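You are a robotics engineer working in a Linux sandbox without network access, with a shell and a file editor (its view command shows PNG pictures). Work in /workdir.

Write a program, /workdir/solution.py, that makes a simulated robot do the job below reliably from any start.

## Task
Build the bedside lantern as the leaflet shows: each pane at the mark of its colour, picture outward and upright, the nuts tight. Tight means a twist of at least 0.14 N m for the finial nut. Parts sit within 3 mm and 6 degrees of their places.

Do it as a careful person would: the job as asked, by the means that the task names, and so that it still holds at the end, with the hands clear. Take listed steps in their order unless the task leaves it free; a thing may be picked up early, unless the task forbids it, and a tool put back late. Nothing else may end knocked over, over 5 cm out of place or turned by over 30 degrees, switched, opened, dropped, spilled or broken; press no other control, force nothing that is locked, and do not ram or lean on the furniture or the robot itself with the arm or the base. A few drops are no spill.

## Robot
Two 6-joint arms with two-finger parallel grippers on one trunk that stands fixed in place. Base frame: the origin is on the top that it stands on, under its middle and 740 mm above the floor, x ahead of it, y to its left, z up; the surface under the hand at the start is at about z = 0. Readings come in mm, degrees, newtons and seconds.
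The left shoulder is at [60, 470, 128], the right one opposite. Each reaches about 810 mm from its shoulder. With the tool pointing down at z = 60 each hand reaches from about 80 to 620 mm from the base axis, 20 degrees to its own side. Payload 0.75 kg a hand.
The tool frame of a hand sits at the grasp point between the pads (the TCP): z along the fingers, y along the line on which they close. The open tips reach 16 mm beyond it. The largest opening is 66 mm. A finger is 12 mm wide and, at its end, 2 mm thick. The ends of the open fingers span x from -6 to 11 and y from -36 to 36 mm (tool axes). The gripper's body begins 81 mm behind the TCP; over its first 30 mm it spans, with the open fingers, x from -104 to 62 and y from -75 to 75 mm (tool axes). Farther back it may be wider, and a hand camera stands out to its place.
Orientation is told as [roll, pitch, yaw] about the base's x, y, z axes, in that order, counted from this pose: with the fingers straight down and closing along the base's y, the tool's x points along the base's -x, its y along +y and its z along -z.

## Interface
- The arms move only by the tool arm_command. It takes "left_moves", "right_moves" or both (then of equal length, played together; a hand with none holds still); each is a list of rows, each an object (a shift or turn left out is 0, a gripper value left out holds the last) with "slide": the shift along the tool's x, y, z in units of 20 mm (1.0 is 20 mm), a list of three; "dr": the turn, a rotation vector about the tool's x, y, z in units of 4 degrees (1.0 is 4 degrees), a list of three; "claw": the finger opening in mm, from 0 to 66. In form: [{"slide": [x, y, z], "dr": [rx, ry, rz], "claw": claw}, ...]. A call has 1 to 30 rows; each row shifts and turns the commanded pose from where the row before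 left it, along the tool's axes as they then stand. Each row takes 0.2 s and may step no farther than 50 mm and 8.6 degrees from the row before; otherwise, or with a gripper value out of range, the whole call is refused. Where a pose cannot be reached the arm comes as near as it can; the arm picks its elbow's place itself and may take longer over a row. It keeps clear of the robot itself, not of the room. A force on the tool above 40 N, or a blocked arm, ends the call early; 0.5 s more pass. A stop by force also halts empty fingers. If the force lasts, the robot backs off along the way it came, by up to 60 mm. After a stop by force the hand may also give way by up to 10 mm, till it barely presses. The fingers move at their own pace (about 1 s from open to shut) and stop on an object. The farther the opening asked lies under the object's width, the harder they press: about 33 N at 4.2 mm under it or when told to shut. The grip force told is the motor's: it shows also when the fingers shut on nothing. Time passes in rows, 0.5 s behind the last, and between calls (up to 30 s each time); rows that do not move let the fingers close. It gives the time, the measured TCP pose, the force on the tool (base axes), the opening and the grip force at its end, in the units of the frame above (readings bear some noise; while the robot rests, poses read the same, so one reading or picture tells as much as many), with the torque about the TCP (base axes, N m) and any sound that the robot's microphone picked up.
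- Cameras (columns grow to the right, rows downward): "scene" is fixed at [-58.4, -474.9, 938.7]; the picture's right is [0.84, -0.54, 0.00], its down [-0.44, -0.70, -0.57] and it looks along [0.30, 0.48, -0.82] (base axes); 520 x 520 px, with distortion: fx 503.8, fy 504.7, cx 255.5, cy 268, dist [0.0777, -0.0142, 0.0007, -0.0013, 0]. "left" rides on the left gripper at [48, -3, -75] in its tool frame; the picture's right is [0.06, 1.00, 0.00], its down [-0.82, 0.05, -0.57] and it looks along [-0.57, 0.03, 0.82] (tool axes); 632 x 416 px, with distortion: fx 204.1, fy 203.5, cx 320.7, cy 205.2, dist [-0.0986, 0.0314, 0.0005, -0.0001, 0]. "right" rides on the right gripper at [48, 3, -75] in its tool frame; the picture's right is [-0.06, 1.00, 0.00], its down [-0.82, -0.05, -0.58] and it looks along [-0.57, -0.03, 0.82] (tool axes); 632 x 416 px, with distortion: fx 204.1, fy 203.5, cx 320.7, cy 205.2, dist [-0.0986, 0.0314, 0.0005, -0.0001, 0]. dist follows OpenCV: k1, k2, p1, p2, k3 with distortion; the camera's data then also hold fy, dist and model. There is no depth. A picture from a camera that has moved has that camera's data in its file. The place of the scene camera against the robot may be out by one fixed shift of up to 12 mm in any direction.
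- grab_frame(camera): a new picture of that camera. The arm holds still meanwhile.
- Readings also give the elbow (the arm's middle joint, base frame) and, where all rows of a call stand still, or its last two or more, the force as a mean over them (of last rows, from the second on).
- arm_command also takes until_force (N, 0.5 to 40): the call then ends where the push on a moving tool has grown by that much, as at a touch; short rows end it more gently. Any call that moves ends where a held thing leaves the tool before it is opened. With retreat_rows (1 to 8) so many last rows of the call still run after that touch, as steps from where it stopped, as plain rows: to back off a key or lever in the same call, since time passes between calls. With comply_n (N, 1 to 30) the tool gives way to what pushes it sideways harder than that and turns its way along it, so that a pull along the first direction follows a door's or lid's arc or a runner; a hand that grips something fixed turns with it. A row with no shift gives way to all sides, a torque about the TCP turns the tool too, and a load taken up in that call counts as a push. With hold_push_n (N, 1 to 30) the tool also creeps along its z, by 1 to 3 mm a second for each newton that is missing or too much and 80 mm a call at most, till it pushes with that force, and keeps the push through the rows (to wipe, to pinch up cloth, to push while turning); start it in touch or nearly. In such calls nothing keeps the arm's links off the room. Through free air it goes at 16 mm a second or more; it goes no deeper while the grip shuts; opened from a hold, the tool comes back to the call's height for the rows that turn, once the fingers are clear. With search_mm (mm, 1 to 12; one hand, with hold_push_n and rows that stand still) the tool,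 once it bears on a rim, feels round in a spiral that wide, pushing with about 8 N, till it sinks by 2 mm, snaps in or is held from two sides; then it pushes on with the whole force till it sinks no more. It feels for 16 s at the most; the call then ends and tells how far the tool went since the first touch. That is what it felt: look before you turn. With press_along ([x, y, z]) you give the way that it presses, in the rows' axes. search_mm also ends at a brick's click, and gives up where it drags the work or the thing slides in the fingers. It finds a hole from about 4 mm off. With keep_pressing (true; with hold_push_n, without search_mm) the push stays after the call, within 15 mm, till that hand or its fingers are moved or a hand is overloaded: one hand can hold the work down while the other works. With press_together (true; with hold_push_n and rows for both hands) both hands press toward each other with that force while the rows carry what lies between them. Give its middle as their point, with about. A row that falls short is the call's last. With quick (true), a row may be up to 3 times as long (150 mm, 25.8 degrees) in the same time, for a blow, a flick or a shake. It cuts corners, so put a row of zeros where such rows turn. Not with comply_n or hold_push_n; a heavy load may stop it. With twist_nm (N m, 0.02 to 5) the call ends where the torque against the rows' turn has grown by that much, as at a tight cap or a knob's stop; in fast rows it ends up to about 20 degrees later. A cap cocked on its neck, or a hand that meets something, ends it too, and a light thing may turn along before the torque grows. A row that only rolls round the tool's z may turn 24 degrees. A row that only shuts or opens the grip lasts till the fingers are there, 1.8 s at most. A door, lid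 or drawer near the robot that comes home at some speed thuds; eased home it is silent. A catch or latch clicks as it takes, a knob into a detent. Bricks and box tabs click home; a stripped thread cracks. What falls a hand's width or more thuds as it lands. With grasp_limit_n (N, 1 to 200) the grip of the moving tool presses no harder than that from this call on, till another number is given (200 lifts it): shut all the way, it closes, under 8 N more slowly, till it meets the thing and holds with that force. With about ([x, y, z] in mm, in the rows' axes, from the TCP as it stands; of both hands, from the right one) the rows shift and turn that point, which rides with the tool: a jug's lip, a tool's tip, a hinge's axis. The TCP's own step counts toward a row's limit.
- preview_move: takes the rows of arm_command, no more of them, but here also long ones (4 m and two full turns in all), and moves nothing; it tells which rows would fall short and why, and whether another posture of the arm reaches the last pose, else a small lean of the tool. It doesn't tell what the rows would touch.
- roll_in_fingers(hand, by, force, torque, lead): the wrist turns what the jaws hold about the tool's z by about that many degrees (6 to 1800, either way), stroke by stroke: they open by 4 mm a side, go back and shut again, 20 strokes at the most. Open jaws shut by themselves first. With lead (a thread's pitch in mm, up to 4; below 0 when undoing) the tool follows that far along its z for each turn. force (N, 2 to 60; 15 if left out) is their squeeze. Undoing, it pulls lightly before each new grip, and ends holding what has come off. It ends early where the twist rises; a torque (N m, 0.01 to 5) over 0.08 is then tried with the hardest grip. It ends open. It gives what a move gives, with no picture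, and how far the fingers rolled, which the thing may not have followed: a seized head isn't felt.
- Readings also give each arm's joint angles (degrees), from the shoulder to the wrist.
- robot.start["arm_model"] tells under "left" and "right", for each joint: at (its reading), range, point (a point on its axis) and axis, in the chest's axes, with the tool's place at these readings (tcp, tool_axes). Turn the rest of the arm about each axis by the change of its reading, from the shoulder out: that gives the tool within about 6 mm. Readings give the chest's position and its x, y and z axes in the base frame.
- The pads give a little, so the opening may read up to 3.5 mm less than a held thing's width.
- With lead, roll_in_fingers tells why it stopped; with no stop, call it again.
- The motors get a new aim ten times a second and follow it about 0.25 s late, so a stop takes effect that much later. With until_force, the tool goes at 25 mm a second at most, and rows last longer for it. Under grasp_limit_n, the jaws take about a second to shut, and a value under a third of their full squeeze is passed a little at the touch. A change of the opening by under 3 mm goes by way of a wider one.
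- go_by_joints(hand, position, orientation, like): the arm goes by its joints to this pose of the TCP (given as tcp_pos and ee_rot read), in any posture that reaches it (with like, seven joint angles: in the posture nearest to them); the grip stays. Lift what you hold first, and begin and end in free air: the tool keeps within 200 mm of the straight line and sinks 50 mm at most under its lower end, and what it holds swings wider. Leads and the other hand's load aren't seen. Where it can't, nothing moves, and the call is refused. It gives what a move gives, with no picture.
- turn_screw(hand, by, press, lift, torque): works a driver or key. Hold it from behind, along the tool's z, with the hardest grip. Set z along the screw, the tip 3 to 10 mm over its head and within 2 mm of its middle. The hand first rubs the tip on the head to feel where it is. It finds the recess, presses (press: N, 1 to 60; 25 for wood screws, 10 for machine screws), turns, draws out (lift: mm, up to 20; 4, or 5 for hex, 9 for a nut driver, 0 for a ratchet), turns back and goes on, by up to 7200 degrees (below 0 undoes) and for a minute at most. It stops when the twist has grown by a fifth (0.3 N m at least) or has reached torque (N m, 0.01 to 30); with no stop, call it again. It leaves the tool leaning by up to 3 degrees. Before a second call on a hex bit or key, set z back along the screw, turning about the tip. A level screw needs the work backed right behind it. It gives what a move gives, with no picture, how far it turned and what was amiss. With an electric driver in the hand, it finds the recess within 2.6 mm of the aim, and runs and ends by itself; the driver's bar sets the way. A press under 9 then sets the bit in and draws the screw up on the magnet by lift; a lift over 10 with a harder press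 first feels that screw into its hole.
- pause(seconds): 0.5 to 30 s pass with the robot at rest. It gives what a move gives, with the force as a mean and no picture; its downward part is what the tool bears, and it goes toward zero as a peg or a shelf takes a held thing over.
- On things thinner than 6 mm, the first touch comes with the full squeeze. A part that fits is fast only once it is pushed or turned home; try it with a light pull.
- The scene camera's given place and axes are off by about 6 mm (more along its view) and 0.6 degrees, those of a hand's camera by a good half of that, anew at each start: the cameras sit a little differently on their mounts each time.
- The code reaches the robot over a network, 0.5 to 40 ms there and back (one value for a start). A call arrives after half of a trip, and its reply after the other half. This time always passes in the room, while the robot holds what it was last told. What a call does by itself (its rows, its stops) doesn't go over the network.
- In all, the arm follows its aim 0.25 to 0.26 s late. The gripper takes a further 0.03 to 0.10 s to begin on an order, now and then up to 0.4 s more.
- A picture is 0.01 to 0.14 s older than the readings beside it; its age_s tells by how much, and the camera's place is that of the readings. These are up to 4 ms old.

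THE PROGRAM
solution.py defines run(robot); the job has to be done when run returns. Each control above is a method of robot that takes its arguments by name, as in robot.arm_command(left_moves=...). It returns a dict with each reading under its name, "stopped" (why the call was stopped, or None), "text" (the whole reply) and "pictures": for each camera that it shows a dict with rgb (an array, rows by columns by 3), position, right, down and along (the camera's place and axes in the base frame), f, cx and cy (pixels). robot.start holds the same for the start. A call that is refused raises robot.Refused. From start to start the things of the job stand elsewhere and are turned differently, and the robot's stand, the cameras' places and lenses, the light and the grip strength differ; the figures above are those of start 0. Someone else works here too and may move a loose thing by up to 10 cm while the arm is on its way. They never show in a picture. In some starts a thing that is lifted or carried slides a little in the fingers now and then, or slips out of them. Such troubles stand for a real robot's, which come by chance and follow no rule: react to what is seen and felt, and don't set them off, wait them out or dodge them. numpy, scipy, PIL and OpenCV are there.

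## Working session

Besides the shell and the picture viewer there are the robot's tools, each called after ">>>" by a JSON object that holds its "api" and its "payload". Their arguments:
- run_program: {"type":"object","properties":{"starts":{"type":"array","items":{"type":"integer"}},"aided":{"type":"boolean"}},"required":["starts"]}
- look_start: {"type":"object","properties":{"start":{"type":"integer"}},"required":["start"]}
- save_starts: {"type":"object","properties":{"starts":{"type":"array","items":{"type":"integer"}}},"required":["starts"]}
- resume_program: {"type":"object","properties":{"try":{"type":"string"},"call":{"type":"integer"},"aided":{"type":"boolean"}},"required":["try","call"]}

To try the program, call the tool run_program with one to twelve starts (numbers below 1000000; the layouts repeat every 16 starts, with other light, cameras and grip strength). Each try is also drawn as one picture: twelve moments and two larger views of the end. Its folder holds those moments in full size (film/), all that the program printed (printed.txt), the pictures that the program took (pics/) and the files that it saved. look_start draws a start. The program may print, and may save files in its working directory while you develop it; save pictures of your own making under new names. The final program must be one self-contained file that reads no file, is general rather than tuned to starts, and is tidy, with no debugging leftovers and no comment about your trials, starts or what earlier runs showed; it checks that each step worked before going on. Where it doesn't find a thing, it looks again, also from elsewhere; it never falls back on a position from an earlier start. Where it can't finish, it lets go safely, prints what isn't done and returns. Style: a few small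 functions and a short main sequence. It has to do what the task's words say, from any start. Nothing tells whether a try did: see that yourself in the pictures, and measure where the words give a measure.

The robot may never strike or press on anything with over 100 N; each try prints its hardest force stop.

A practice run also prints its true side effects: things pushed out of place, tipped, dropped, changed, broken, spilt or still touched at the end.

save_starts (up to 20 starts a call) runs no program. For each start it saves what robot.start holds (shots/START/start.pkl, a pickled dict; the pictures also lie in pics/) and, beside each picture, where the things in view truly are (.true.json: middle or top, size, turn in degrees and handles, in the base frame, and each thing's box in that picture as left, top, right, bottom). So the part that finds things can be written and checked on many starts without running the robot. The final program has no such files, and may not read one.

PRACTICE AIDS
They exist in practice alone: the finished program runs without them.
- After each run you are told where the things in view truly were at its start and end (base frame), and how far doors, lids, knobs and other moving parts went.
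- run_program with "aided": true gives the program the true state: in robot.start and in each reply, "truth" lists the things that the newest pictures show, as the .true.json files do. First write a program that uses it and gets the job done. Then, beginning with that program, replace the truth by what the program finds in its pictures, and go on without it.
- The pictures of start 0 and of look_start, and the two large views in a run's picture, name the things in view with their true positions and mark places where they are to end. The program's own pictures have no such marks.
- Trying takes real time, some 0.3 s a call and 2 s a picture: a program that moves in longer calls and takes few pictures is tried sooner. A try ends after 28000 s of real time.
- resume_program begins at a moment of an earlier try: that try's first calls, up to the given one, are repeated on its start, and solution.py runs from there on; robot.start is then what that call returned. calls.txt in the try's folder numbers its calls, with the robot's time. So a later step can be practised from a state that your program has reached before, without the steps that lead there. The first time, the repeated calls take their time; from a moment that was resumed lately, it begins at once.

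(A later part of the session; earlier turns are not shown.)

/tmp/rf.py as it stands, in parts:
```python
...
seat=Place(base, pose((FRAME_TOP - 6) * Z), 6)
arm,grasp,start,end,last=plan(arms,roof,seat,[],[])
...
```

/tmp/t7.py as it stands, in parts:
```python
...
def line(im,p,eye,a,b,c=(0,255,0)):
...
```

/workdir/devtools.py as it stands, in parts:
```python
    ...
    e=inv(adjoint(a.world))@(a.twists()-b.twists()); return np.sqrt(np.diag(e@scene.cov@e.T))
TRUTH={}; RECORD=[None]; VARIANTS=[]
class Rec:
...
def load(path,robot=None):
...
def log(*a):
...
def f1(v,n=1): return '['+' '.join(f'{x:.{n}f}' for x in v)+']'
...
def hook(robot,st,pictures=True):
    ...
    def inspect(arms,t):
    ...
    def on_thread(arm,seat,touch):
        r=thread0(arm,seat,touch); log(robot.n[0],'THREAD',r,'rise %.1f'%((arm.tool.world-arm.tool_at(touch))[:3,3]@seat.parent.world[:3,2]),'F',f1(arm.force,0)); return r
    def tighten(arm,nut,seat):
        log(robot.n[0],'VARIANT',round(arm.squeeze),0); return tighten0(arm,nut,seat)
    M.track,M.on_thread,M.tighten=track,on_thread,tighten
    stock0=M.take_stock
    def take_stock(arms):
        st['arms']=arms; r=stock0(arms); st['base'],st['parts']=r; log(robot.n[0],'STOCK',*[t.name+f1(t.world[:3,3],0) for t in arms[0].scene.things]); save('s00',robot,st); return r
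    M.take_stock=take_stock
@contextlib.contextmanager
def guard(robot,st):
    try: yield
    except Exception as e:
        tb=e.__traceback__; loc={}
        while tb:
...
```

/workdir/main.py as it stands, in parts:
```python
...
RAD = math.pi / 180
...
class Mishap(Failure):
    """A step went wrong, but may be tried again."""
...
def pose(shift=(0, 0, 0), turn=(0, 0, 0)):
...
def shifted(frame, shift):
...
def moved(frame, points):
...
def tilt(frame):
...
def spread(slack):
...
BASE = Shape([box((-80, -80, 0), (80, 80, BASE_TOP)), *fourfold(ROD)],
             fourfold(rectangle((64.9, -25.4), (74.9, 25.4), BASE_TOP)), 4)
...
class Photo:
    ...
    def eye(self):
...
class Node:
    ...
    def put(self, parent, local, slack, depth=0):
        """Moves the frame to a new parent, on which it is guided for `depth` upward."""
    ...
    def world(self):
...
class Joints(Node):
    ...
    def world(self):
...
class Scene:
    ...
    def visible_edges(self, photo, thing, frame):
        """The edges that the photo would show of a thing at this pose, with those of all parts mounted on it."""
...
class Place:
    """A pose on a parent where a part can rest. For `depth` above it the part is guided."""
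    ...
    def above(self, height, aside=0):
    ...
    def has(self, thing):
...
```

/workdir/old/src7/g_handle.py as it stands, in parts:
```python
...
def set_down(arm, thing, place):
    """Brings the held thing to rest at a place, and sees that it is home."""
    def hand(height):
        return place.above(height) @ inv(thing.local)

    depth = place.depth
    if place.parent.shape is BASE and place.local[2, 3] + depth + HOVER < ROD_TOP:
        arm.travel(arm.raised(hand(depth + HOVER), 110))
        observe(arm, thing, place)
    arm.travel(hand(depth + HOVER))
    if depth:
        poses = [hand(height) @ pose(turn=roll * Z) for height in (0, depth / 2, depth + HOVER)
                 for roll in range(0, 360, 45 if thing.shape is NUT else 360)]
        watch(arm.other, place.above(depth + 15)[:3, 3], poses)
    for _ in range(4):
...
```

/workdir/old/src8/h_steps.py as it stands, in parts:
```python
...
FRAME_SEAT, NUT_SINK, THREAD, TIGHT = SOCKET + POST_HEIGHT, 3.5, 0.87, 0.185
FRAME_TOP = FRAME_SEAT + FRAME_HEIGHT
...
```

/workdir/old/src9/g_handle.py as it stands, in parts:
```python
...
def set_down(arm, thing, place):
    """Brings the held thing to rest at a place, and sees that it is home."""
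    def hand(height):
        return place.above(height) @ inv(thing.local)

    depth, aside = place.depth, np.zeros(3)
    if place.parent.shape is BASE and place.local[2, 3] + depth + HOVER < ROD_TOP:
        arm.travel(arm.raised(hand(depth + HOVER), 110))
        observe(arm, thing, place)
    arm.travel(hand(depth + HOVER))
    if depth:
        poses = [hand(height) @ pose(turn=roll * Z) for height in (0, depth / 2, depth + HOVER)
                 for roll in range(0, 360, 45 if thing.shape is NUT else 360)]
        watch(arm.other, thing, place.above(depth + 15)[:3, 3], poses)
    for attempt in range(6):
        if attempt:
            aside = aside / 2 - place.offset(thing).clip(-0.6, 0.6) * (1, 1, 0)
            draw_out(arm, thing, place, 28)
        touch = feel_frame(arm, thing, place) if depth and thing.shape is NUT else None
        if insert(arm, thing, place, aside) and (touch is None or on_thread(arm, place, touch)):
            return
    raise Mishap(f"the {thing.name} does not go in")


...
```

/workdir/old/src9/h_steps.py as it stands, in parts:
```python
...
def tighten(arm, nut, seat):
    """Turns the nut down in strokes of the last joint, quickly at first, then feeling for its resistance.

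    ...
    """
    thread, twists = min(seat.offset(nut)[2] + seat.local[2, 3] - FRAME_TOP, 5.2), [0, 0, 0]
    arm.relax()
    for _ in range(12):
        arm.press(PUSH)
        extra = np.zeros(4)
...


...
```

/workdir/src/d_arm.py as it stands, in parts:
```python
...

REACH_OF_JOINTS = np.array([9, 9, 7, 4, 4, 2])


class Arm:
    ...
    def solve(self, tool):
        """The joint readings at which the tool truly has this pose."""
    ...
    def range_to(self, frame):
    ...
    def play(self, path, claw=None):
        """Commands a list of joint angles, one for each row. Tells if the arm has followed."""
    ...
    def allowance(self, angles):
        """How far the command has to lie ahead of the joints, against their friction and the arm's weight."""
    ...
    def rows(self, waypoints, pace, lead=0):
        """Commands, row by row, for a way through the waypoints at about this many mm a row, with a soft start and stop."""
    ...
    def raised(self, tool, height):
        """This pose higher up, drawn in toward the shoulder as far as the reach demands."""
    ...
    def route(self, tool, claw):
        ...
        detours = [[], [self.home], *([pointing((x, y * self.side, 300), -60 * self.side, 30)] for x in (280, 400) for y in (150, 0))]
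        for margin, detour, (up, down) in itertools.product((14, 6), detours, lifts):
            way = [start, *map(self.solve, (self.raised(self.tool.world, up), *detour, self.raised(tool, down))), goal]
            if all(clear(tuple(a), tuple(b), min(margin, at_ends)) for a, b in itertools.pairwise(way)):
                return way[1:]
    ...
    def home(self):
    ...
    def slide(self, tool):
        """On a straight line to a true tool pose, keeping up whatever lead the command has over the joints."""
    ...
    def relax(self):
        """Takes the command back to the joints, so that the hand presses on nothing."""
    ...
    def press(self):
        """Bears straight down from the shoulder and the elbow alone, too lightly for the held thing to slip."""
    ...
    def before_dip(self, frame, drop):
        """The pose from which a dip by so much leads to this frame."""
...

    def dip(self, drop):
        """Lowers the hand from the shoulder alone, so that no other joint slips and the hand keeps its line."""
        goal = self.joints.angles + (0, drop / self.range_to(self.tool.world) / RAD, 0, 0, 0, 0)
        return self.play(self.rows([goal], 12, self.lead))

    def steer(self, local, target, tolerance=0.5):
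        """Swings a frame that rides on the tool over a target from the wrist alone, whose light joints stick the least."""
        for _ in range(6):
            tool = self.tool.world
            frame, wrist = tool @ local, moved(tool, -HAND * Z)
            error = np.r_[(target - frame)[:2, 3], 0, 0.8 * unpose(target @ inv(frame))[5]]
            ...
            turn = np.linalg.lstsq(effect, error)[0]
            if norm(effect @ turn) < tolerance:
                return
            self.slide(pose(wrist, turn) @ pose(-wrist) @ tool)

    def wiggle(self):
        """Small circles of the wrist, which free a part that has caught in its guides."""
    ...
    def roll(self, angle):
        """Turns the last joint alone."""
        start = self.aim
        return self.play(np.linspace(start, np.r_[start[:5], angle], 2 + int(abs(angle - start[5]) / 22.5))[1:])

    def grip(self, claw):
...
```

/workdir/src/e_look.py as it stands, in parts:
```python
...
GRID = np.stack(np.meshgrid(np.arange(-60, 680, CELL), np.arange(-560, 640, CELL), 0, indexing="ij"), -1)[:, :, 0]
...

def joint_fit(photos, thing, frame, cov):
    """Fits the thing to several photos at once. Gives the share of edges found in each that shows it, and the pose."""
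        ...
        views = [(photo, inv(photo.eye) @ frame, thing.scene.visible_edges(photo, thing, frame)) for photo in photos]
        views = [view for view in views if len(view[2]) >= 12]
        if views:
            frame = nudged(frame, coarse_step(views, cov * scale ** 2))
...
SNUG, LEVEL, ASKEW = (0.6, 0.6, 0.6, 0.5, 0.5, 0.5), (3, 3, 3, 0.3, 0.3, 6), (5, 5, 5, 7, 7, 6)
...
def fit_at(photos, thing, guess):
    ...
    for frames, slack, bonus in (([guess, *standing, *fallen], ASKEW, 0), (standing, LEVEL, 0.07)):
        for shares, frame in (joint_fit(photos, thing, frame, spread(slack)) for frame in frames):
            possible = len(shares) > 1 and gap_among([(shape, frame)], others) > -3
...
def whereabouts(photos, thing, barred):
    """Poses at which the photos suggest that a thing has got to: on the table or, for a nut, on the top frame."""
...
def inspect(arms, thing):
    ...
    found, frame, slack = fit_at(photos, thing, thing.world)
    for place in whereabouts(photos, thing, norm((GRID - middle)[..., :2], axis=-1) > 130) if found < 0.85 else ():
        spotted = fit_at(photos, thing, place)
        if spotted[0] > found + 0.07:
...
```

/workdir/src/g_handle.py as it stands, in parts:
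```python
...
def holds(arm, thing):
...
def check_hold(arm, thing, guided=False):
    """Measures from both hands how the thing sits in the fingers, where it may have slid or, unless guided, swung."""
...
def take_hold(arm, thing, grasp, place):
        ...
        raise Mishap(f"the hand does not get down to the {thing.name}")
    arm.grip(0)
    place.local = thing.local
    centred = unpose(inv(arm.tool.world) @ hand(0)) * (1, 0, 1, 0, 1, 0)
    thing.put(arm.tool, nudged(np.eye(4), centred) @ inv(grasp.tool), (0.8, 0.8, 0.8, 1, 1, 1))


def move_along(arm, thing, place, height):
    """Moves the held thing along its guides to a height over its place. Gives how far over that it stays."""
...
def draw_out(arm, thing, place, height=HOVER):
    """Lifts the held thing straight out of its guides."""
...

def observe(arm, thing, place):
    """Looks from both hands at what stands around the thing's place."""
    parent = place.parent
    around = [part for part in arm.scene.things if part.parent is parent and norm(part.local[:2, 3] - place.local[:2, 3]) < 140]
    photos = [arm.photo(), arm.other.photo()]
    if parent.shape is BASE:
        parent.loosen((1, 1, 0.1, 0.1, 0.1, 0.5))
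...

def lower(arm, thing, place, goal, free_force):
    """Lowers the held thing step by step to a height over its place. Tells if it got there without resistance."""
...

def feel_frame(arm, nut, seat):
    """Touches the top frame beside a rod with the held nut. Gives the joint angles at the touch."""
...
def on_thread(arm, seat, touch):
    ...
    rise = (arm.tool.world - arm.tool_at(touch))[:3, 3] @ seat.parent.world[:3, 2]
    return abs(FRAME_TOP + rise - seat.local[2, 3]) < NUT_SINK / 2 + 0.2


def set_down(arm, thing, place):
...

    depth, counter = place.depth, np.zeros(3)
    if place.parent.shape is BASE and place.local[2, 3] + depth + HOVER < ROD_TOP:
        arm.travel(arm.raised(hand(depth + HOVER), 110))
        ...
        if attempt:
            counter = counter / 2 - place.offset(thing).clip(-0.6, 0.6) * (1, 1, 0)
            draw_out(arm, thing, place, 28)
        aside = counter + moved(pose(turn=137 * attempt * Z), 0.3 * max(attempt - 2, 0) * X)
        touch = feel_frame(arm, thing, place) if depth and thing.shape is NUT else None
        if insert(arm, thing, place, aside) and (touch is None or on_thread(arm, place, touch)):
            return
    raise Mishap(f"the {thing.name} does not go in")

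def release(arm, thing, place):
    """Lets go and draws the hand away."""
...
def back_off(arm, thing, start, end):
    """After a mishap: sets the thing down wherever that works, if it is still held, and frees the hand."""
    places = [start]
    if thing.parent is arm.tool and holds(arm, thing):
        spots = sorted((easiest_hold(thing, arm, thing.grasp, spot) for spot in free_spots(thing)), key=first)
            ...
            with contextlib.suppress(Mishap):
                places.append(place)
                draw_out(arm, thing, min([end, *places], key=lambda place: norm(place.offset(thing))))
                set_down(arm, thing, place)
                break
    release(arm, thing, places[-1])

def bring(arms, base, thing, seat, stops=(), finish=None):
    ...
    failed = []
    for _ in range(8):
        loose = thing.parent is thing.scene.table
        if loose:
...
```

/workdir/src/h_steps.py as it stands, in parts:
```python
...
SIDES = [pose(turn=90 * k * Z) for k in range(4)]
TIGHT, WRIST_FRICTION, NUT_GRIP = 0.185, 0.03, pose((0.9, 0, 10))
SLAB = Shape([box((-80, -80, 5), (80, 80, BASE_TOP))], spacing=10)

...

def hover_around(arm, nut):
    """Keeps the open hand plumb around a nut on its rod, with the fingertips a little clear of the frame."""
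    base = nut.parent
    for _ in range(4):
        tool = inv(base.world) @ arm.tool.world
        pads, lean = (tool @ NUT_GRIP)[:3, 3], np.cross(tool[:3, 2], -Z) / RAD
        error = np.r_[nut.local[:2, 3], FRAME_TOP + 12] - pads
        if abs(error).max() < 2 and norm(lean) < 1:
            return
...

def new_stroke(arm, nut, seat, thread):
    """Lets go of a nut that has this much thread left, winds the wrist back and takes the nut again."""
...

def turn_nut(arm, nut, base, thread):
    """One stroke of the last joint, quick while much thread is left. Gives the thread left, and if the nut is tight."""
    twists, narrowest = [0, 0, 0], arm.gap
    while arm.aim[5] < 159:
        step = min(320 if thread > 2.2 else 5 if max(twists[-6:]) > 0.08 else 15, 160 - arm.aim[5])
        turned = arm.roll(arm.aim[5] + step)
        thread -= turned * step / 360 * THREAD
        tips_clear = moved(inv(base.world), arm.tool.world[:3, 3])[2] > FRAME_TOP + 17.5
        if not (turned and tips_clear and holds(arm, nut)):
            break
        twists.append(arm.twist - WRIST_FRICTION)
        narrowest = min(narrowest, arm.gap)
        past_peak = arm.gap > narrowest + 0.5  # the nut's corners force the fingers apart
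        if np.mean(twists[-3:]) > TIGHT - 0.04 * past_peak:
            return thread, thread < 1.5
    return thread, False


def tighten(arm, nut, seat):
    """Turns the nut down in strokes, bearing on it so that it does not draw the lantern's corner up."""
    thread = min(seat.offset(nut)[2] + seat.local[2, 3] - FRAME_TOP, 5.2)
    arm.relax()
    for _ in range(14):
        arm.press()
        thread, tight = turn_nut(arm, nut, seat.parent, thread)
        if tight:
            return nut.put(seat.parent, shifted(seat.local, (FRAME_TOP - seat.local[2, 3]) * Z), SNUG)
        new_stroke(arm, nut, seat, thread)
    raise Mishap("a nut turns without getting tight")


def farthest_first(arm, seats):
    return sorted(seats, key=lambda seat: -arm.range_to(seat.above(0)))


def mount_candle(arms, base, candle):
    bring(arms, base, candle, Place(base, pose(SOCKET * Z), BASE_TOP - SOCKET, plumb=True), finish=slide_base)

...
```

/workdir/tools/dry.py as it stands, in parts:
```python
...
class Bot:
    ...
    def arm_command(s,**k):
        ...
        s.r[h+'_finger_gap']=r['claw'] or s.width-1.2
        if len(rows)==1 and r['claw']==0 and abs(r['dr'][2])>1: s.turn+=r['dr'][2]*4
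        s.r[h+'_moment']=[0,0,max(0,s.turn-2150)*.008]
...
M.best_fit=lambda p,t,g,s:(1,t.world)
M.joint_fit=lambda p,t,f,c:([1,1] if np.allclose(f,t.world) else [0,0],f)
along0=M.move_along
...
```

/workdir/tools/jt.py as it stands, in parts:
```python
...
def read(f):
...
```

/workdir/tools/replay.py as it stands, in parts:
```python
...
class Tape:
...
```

```bash
cd /workdir; python3 - <<'E'
import re
def sub(f,a,b):
    s=open(f).read(); assert s.count(a)==1,(f,a,s.count(a)); open(f,'w').write(s.replace(a,b))
f='src/d_arm.py'
sub(f,'''        for margin, detour, (up, down) in itertools.product((14, 6), detours, lifts):
            way = [start, *map(self.solve, (self.raised(self.tool.world, up), *detour, self.raised(tool, down))), goal]
''','''        margins = [(14, 0 * X), *((6, 40 * aside) for aside in (0 * X, X, -X, Y, -Y))]
        for (margin, aside), detour, (up, down) in itertools.product(margins, detours, lifts):
            stops = self.raised(shifted(self.tool.world, aside), up), *detour, self.raised(shifted(tool, aside), down)
            way = [start, *map(self.solve, stops), goal]
''')
sub(f,'''    def dip(self, drop):
        """Lowers the hand from the shoulder alone, so that no other joint slips and the hand keeps its line."""
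        goal = self.joints.angles + (0, drop / self.range_to(self.tool.world) / RAD, 0, 0, 0, 0)
        return self.play(self.rows([goal], 12, self.lead))
''','''    def nudge(self, step):
        """A fine move of the joints. The robot ignores very small turns, so the last joint rocks a little meanwhile."""
        aim, angles, before = self.aim, self.joints.angles, self.allowance(self.joints.angles)
        self.tension = np.clip(self.tension + step / 0.12, -1, 1)
        step = step + SHOULDER * (self.allowance(angles + step) - before)
        return self.play([aim + 0.4 * step + LAST_JOINT, aim + step - 0.7 * LAST_JOINT, aim + step])

    def dip(self, drop):
        """Lowers the hand from the shoulder alone, so that no other joint slips and the hand keeps its line."""
        return self.nudge(SHOULDER * drop / self.range_to(self.tool.world) / RAD)
''')
sub(f,'''        for _ in range(6):
            tool = self.tool.world
''','''        for attempt in range(6):
            tool = self.tool.world
''')
sub(f,'''            if norm(effect @ turn) < tolerance:
                return
            self.slide(pose(wrist, turn) @ pose(-wrist) @ tool)
''','''            if norm(effect @ turn) < tolerance + 0.05 * attempt:
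                return
            self.nudge(0.8 * (self.solve(pose(wrist, turn) @ pose(-wrist) @ tool) - self.solve(tool)))
''')
sub(f,'''        """Turns the last joint alone."""
        start = self.aim
        return self.play(np.linspace(start, np.r_[start[:5], angle], 2 + int(abs(angle - start[5]) / 22.5))[1:])
''','''        """Turns the last joint, after the wrist has given way to whatever pushes it aside."""
        start = self.aim + YIELDING * (self.joints.angles - self.aim)
        return self.play(np.linspace(start, np.r_[start[:5], angle], 2 + int(abs(angle - start[5]) / 23)))
''')
sub(f,'''REACH_OF_JOINTS = np.array([9, 9, 7, 4, 4, 2])
''','''REACH_OF_JOINTS = np.array([9, 9, 7, 4, 4, 2])
SHOULDER, YIELDING, LAST_JOINT = np.eye(6)[[1, 4, 5]]
''')

f='src/g_handle.py'
sub(f,'''    arm.grip(0)
    place.local = thing.local
''','''    arm.grip(0)
    if not holds(arm, thing):
        raise Mishap(f"the fingers have missed the {thing.name}")
    place.local = thing.local
''')
s=open(f).read()
a=s.index('def lower('); b=s.index('def feel_frame(')
s=s[:a]+'''def lower(arm, thing, place, goal, free_force, aside=0):
    """Lowers the held thing step by step to a height over its place. Tells if it got there without resistance."""
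    lag, wiggled = 0, False
    while (height := place.offset(thing)[2]) > goal + 1:
        drop, over_guides = np.clip(height / 2, 3, 22), height - place.depth
        if place.depth and over_guides > 1:
            target = arm.before_dip(place.above(place.depth, aside), over_guides)
            arm.steer(thing.local, target, 0.4 + 0.04 * max(over_guides - 3, 0) ** 2)
            height, drop = place.offset(thing)[2], max(over_guides / 2, 3)
        lag += move_along(arm, thing, place, max(goal - 1, height - drop))
        if lag > 16 or (lag > 2 and arm.force[2] > free_force + 5) or arm.stopped:
            if wiggled or height < 2.5 or not place.depth:
                return False
            arm.wiggle()
            lag, wiggled = lag - height + place.offset(thing)[2], True
    return True


def insert(arm, thing, place, aside):
    """One try to lower the held thing into its guides, aiming a little aside. Tells if it is home."""
    depth, free_force = place.depth, 5
    for height in (22, 14, 8):
        if place.offset(thing)[2] > depth + height:
            arm.slide(arm.before_dip(place.above(depth, aside), height) @ inv(thing.local))
            free_force = max(free_force, arm.force[2])
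    observe(arm, thing, place)
    for goal in [depth - step for step in (5, 16) if depth - step > 8] + [-10]:
        free = lower(arm, thing, place, goal, free_force, aside)
        observe(arm, thing, place)
        check_hold(arm, thing, guided=place.offset(thing)[2] < depth / 2)
        if not free or tilt(inv(place.above(0)) @ thing.world) > 3:
            break
    offset = abs(place.offset(thing))
    return offset[2] < 2.8 and norm(offset[:2]) < (6 if depth > 100 else 4) if depth else offset[2] < 8


'''+s[b:]
open(f,'w').write(s)
sub(f,'''    return abs(FRAME_TOP + rise - seat.local[2, 3]) < NUT_SINK / 2 + 0.2
''','''    return FRAME_TOP + rise - seat.local[2, 3] < NUT_SINK / 2 + 0.2
''')
sub(f,'''    depth, counter = place.depth, np.zeros(3)
''','''    depth = place.depth
''')
sub(f,'''            counter = counter / 2 - place.offset(thing).clip(-0.6, 0.6) * (1, 1, 0)
''','')
sub(f,'''        aside = counter + moved(pose(turn=137 * attempt * Z), 0.3 * max(attempt - 2, 0) * X)
''','''        aside = moved(pose(turn=137 * attempt * Z), 0.6 * math.sqrt(max(attempt - 1, 0)) * X)
''')
sub(f,'''        if insert(arm, thing, place, aside) and (touch is None or on_thread(arm, place, touch)):
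            return
''','''        observe(arm, thing, place)
        check_hold(arm, thing)
        with contextlib.suppress(Mishap):  # a part that misses may tip the lantern, until it is lifted again
            if insert(arm, thing, place, aside) and (touch is None or on_thread(arm, place, touch)):
                return
''')
sub(f,'''    places = [start]
    if thing.parent''','''    def nearest():
        return min(places, key=lambda place: norm(place.offset(thing)))

    places = [start, end]
    if thing.parent''')
sub(f,'''                places.append(place)
                draw_out(arm, thing, min([end, *places], key=lambda place: norm(place.offset(thing))))
''','''                draw_out(arm, thing, nearest())
                places.append(place)
''')
sub(f,'release(arm, thing, places[-1])','release(arm, thing, nearest())')
sub(f,'''    for _ in range(8):
        loose''','''    for _ in range(12):
        loose''')

f='src/e_look.py'
sub(f,'''        views = [view for view in views if len(view[2]) >= 12]
''','''        views = [view for view in views if len(view[2]) >= max(12, least_seen)]
''')
sub(f,'def joint_fit(photos, thing, frame, cov):','def joint_fit(photos, thing, frame, cov, least_seen=0):')
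sub(f,'joint_fit(photos, thing, frame, spread(slack)) for frame in frames','joint_fit(photos, thing, frame, spread(slack), shape.radius / 2) for frame in frames')
sub(f,'''    for place in whereabouts(photos, thing, norm((GRID - middle)[..., :2], axis=-1) > 130) if found < 0.85 else ():
''','''    doubtful = found < (0.55 if thing.parent.shape is BASE else 0.85)
    for place in whereabouts(photos, thing, norm((GRID - middle)[..., :2], axis=-1) > 130) if doubtful else ():
''')

f='src/h_steps.py'
sub(f,'''TIGHT, WRIST_FRICTION, NUT_GRIP = 0.185, 0.03, pose((0.9, 0, 10))
''','''SEATED, TIGHT, WRIST_FRICTION = 0.09, 0.185, 0.03  # twists in N m
RUNNING_GRIP, FIRM_GRIP = pose((0.9, 0, 9)), pose((3, 0, 8))  # near the wrist's axis, and full on the pads
''')
sub(f,'def hover_around(arm, nut):','def hover_around(arm, nut, grip):')
sub(f,'(tool @ NUT_GRIP)[:3, 3]','(tool @ grip)[:3, 3]')
sub(f,'if abs(error).max() < 2 and norm(lean) < 1:','if np.all(abs(error) < (2, 2, 1.5)) and norm(lean) < 1:')
sub(f,'def new_stroke(arm, nut, seat, thread):','def new_stroke(arm, nut, seat, thread, grip):')
sub(f,'''    hover_around(arm, nut)
    pads = arm.tool.world @ NUT_GRIP
    arm.steer(NUT_GRIP, shifted(pads, nut.world[:3, 3] - pads[:3, 3]), 0.8)
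''','''    hover_around(arm, nut, grip)
    pads = arm.tool.world @ grip
    arm.steer(grip, shifted(pads, nut.world[:3, 3] - pads[:3, 3]), 0.6)
''')
s=open(f).read()
a=s.index('def turn_nut('); b=s.index('def farthest_first(')
s=s[:a]+'''def turn_nut(arm, nut, base, thread):
    """One stroke of the last joint, quick while much thread is left. Gives the thread left and the twist reached."""
    twists, narrowest = [0, 0, 0], arm.gap
    while arm.aim[5] < 159:
        step = min(QUICK if thread > 1.5 + (QUICK > 50) * 0.7 else 5 if max(twists[-6:]) > SEATED else 15, 160 - arm.aim[5])
        turned = arm.roll(arm.aim[5] + step)
        thread -= turned * step / 360 * THREAD
        tips_clear = moved(inv(base.world), arm.tool.world[:3, 3])[2] > FRAME_TOP + 17.5
        if not (turned and tips_clear and holds(arm, nut)):
            break
        twists.append(arm.twist - WRIST_FRICTION)
        narrowest = min(narrowest, arm.gap)
        slipping = arm.gap > narrowest + 0.5  # the nut's corners force the fingers apart
        if np.mean(twists[-3:]) > (SEATED if slipping else TIGHT):
            break
    return thread, np.convolve(twists, np.ones(3) / 3).max()


QUICK = 45


def tighten(arm, nut, seat):
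    """Turns the nut down in strokes, bearing on it so that it does not draw the lantern's corner up."""
    thread, needed = min(seat.offset(nut)[2] + seat.local[2, 3] - FRAME_TOP, 5.2), TIGHT
    arm.relax()
    for _ in range(16):
        arm.press()
        thread, twist = turn_nut(arm, nut, seat.parent, thread)
        if twist > needed and thread < 1.5:
            return nut.put(seat.parent, shifted(seat.local, (FRAME_TOP - seat.local[2, 3]) * Z), SNUG)
        if twist > SEATED:  # weak fingers slip a little earlier, but still over the twist that is asked for
            needed = max(needed - 0.012, 0.15)
        new_stroke(arm, nut, seat, thread, FIRM_GRIP if twist > SEATED else RUNNING_GRIP)
    raise Mishap("a nut turns without getting tight")


'''+s[b:]
open(f,'w').write(s)

f='devtools.py'
sub(f,'''    def tighten(arm,nut,seat):
        log(robot.n[0],'VARIANT',round(arm.squeeze),0); return tighten0(arm,nut,seat)
''','''    def tighten(arm,nut,seat):
        log(robot.n[0],'VARIANT',round(arm.squeeze),0); return tighten0(arm,nut,seat)
    turn0=M.turn_nut; cnt=[int(abs(robot.start['left_tcp_pos'][0])*10)]; cur=[None]
    def turn_nut(arm,nut,base,thread):
        cnt[0]+=1; v=cnt[0]%3; y0=M.YIELDING
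        if VARY: M.QUICK=(320,45,45)[v]; M.YIELDING=np.array(((0,0,0,0,0,0),(0,0,0,0,1,0),(1,0,0,1,1,0))[v])
        n=robot.n[0]; r=turn0(arm,nut,base,thread); M.YIELDING=y0
        log(robot.n[0],'TURN','v',v,'x',cur[0],'from',n,'thread %.2f -> %.2f twist %.3f'%(thread,*r))
        if VARY: cur[0]=(0.9,2.5)[(cnt[0]//3+1)%2]; M.RUNNING_GRIP=pose((cur[0],0,9))
        return r
    M.turn_nut=turn_nut
''')
sub(f,'TRUTH={};','VARY=True; TRUTH={};')
sub('tools/dry.py','M.joint_fit=lambda p,t,f,c:','M.joint_fit=lambda p,t,f,c,n=0:')
E
./build.sh; export OMP_NUM_THREADS=1; (timeout 500 python3 tools/dry.py 0 > /tmp/d0.txt 2>&1 &); timeout 500 python3 /tmp/rf.py | head -4; sleep 45; cat /tmp/d0.txt
```

```text
left [8.1 0.0 43.0 -0.0 -150.0 -0.0]
start [-111.8 12.4 113.3 20.8 69.5 55.6] 10.010525042523067 goal [-54.5 10.1 82.7 -27.6 104.8 -44.0] 16.556307241896405
[array([-118.21,    4.76,   89.18,   17.55,  100.49,   65.  ]), array([-60.28,   6.33,  87.03, -29.17, 102.39, -49.42]), array([-54.52,  10.13,  82.72, -27.6 , 104.8 , -44.04])]
40 [34.6 180.2 112.9] True [-111.8 8.0 109.6 19.6 76.6 59.7] 10
```

```bash
sleep 60; cat /tmp/d0.txt; cd /workdir; grep -c . runs/043_start106/log.txt; grep -n "INSPECT roof" runs/043_start106/log.txt runs/043_start110/log.txt | cut -c1-150 | head -20
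```

```text
0 cand:r-0/13 site[273 27][0 0] post:l-30/105 post:l-20/8 post:l-20/10 post:l-0/11 yell:l-20/158 gree:l+20/70 red:l-10/0 blue:l-0/24 fram:r-0/4 nut:r-0/56 NOWAYlphotos_of[171 56 265][259 63 291]20/-42 NOWAYrphotos_of[135 -345 280][288 -46 254]80/-38 nut:r-0/73 NOWAYlphotos_of[171 56 265][259 63 291]20/-42 NOWAYrphotos_of[135 -345 280][288 -46 254]80/-38 nut:r-0/73 NOWAYlphotos_of[171 56 265][259 63 291]20/-42 NOWAYrphotos_of[135 -345 280][288 -46 254]80/-38 nut:r-0/73 NOWAYlphotos_of[171 56 265][259 63 291]20/-42 NOWAYrphotos_of[135 -345 280][288 -46 254]80/-38 nut:r-0/73 NOWAYlphotos_of[171 56 265][259 63 291]20/-42 NOWAYrphotos_of[135 -345 280][288 -46 254]80/-38 nut:r-0/73 NOWAYlphotos_of[171 56 265][259 63 291]20/-42 NOWAYrphotos_of[135 -345 280][288 -46 254]80/-38 nut:r-0/73 NOWAYlphotos_of[171 56 265][259 63 291]20/-42 NOWAYrphotos_of[135 -345 280][288 -46 254]80/-38 nut:r-0/73 NOWAYlphotos_of[171 56 265][259 63 291]20/-42 NOWAYrphotos_of[135 -345 280][288 -46 254]80/-38 nut:r-0/73 NOWAYlphotos_of[171 56 265][259 63 291]20/-42 NOWAYrphotos_of[135 -345 280][288 -46 254]80/-38 nut:r-0/73 NOWAYlphotos_of[171 56 265][259 63 291]20/-42 NOWAYrphotos_of[135 -345 280][288 -46 254]80/-38 nut:r-0/73 NOWAYlphotos_of[171 56 265][259 63 291]20/-42 NOWAYrphotos_of[135 -345 280][288 -46 254]80/-38 nut:r-0/73 NOWAYlphotos_of[171 56 265][259 63 291]20/-42 NOWAYrphotos_of[135 -345 280][288 -46 254]80/-38 | Trying again: a nut turns without getting tight. Trying again: a nut turns without getting tight. Trying again: a nut turns without getting tight. Trying again: a nut turns without getting tight. Trying again: a nut turns without getting tight. Trying again: a nut turns without getting tight. Trying again: a nut turns without getting tight. Trying again: a nut turns without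 getting tight. Trying again: a nut turns without getting tight. Trying again: a nut turns without getting tight. Trying again: a nut turns without getting tight. Trying again: a nut turns without getting tight. Stopped: the nut could not be mounted. Not done: nuts, roof.  5466 calls 5907s cpu 55s
1519
runs/043_start106/log.txt:1461:2024 INSPECT roof True [203.7 -316.8 11.3] tilt 0 true[205 -317 31]y150.0t0 d[1 -0 -2]
runs/043_start106/log.txt:1514:2070 INSPECT roof True [332.0 -62.0 3.4] tilt 0 true[264 -5 170]y68.0t0 d[-68 57 145]
runs/043_start106/log.txt:1515:2076 INSPECT roof False [332.0 -62.0 3.4] tilt 0 true[264 -5 170]y68.0t0 d[-68 57 145]
runs/043_start106/log.txt:1516:2128 INSPECT roof False [477.0 547.0 0.0] tilt 0 true[264 -5 170]y68.0t0 d[-213 -552 148]
runs/043_start106/log.txt:1517:2134 INSPECT roof False [369.0 580.0 0.0] tilt 0 true[264 -5 170]y68.0t0 d[-105 -585 148]
runs/043_start106/log.txt:1518:2140 INSPECT roof False [405.0 463.0 0.0] tilt 0 true[264 -5 170]y68.0t0 d[-141 -468 148]
runs/043_start110/log.txt:1321:1990 INSPECT roof True [179.2 -292.5 11.3] tilt 0 true[182 -294 31]y101.0t0 d[3 -1 -2]
runs/043_start110/log.txt:1373:2043 INSPECT roof True [315.2 -59.5 10.2] tilt 0 true[248 -4 170]y-18.0t0 d[-67 55 138]
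runs/043_start110/log.txt:1374:2049 INSPECT roof False [315.2 -59.5 10.2] tilt 0 true[248 -4 170]y-18.0t0 d[-67 55 138]
runs/043_start110/log.txt:1375:2101 INSPECT roof False [363.0 580.0 0.0] tilt 0 true[248 -4 170]y-18.0t0 d[-115 -584 148]
runs/043_start110/log.txt:1376:2107 INSPECT roof False [471.0 550.0 0.0] tilt 0 true[248 -4 170]y-18.0t0 d[-223 -554 148]
runs/043_start110/log.txt:1377:2113 INSPECT roof False [405.0 478.0 0.0] tilt 0 true[248 -4 170]y-18.0t0 d[-157 -482 148]
```

```bash
cd /workdir; export OMP_NUM_THREADS=1; python3 - <<'E'
s=open('tools/dry.py').read()
s=s.replace("if len(rows)==1 and r['claw']==0 and abs(r['dr'][2])>1: s.turn+=r['dr'][2]*4","if len(rows)>1 and r['claw']==0 and r['dr'][2]>1 and norm(r['slide'])<1e-3: s.turn+=r['dr'][2]*4*(len(rows)-1)")
open('tools/dry.py','w').write(s)
E
(timeout 500 python3 tools/dry.py 0 > /tmp/d0.txt 2>&1 &)
cat > /tmp/ri.py <<'E'
import sys; sys.path[:0]=['/workdir','/workdir/tools']
from devtools import *
from replay import *
for run in ('043_start106','043_start110'):
    t=Tape(run,0,strict=False); st=load(f'runs/{run}/s15.pkl',t); arms=st['arms']; roof=st['parts'][-1]
    fit0=M.fit_at
    def fit_at(photos,thing,guess):
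        r=fit0(photos,thing,guess); print(' fit',round(r[0],2),f1(r[1][:3,3]),[len(thing.scene.visible_edges(p,thing,r[1])) for p in photos]); 
        if 'once' not in st:
            st['once']=1
            for pl in whereabouts(photos,thing,norm((GRID-moved(thing.world,thing.shape.middle))[...,:2],axis=-1)>130): fit_at(photos,thing,pl)
        return r
    M.fit_at=fit_at
    print(run,st['n'],M.inspect(arms,roof),f1(roof.world[:3,3]),Place(st['base'],pose((FRAME_TOP-6)*Z),6).has(roof)); M.fit_at=fit0
E
python3 /tmp/ri.py; sleep 20; cat /tmp/d0.txt
```

```text
 fit 0.8 [262.7 -4.3 149.5] [160, 160, 156]
 fit 0.73 [327.2 -75.5 2.5] [63, 0, 50]
043_start106 2064 True [262.3 -4.5 149.4] True
 fit 0.79 [244.2 -1.9 149.2] [160, 165, 156]
 fit 0.22 [320.0 -68.4 8.4] [30, 0, 52]
043_start110 2036 True [244.0 -2.0 149.4] True
```

```bash
sleep 30; cat /tmp/d0.txt
```

```text
0 cand:r-0/13 site[273 27][0 0] post:l-30/105 post:l-20/8 post:l-20/10 post:l-0/11 yell:l-20/158 gree:l+20/70 red:l-10/0 blue:l-0/24 fram:r-0/4 nut:r-0/56 nut:r-20/0>[216 39 156](7s) nut:l-0/43 nut:r-0/39 nut:r-20/0>[216 39 156](7s) nut:l-0/34 roof:r-15/12 NOWAYlphotos_of[276 202 270][298 77 291]26/-45 | The lantern is built.  1104 calls 1382s cpu 44s
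```

```bash
cd /workdir; cat solution.py; cp -r src old/src11
```

```text
import sys; sys.path.insert(0,"/workdir")
from devtools import full as run
```

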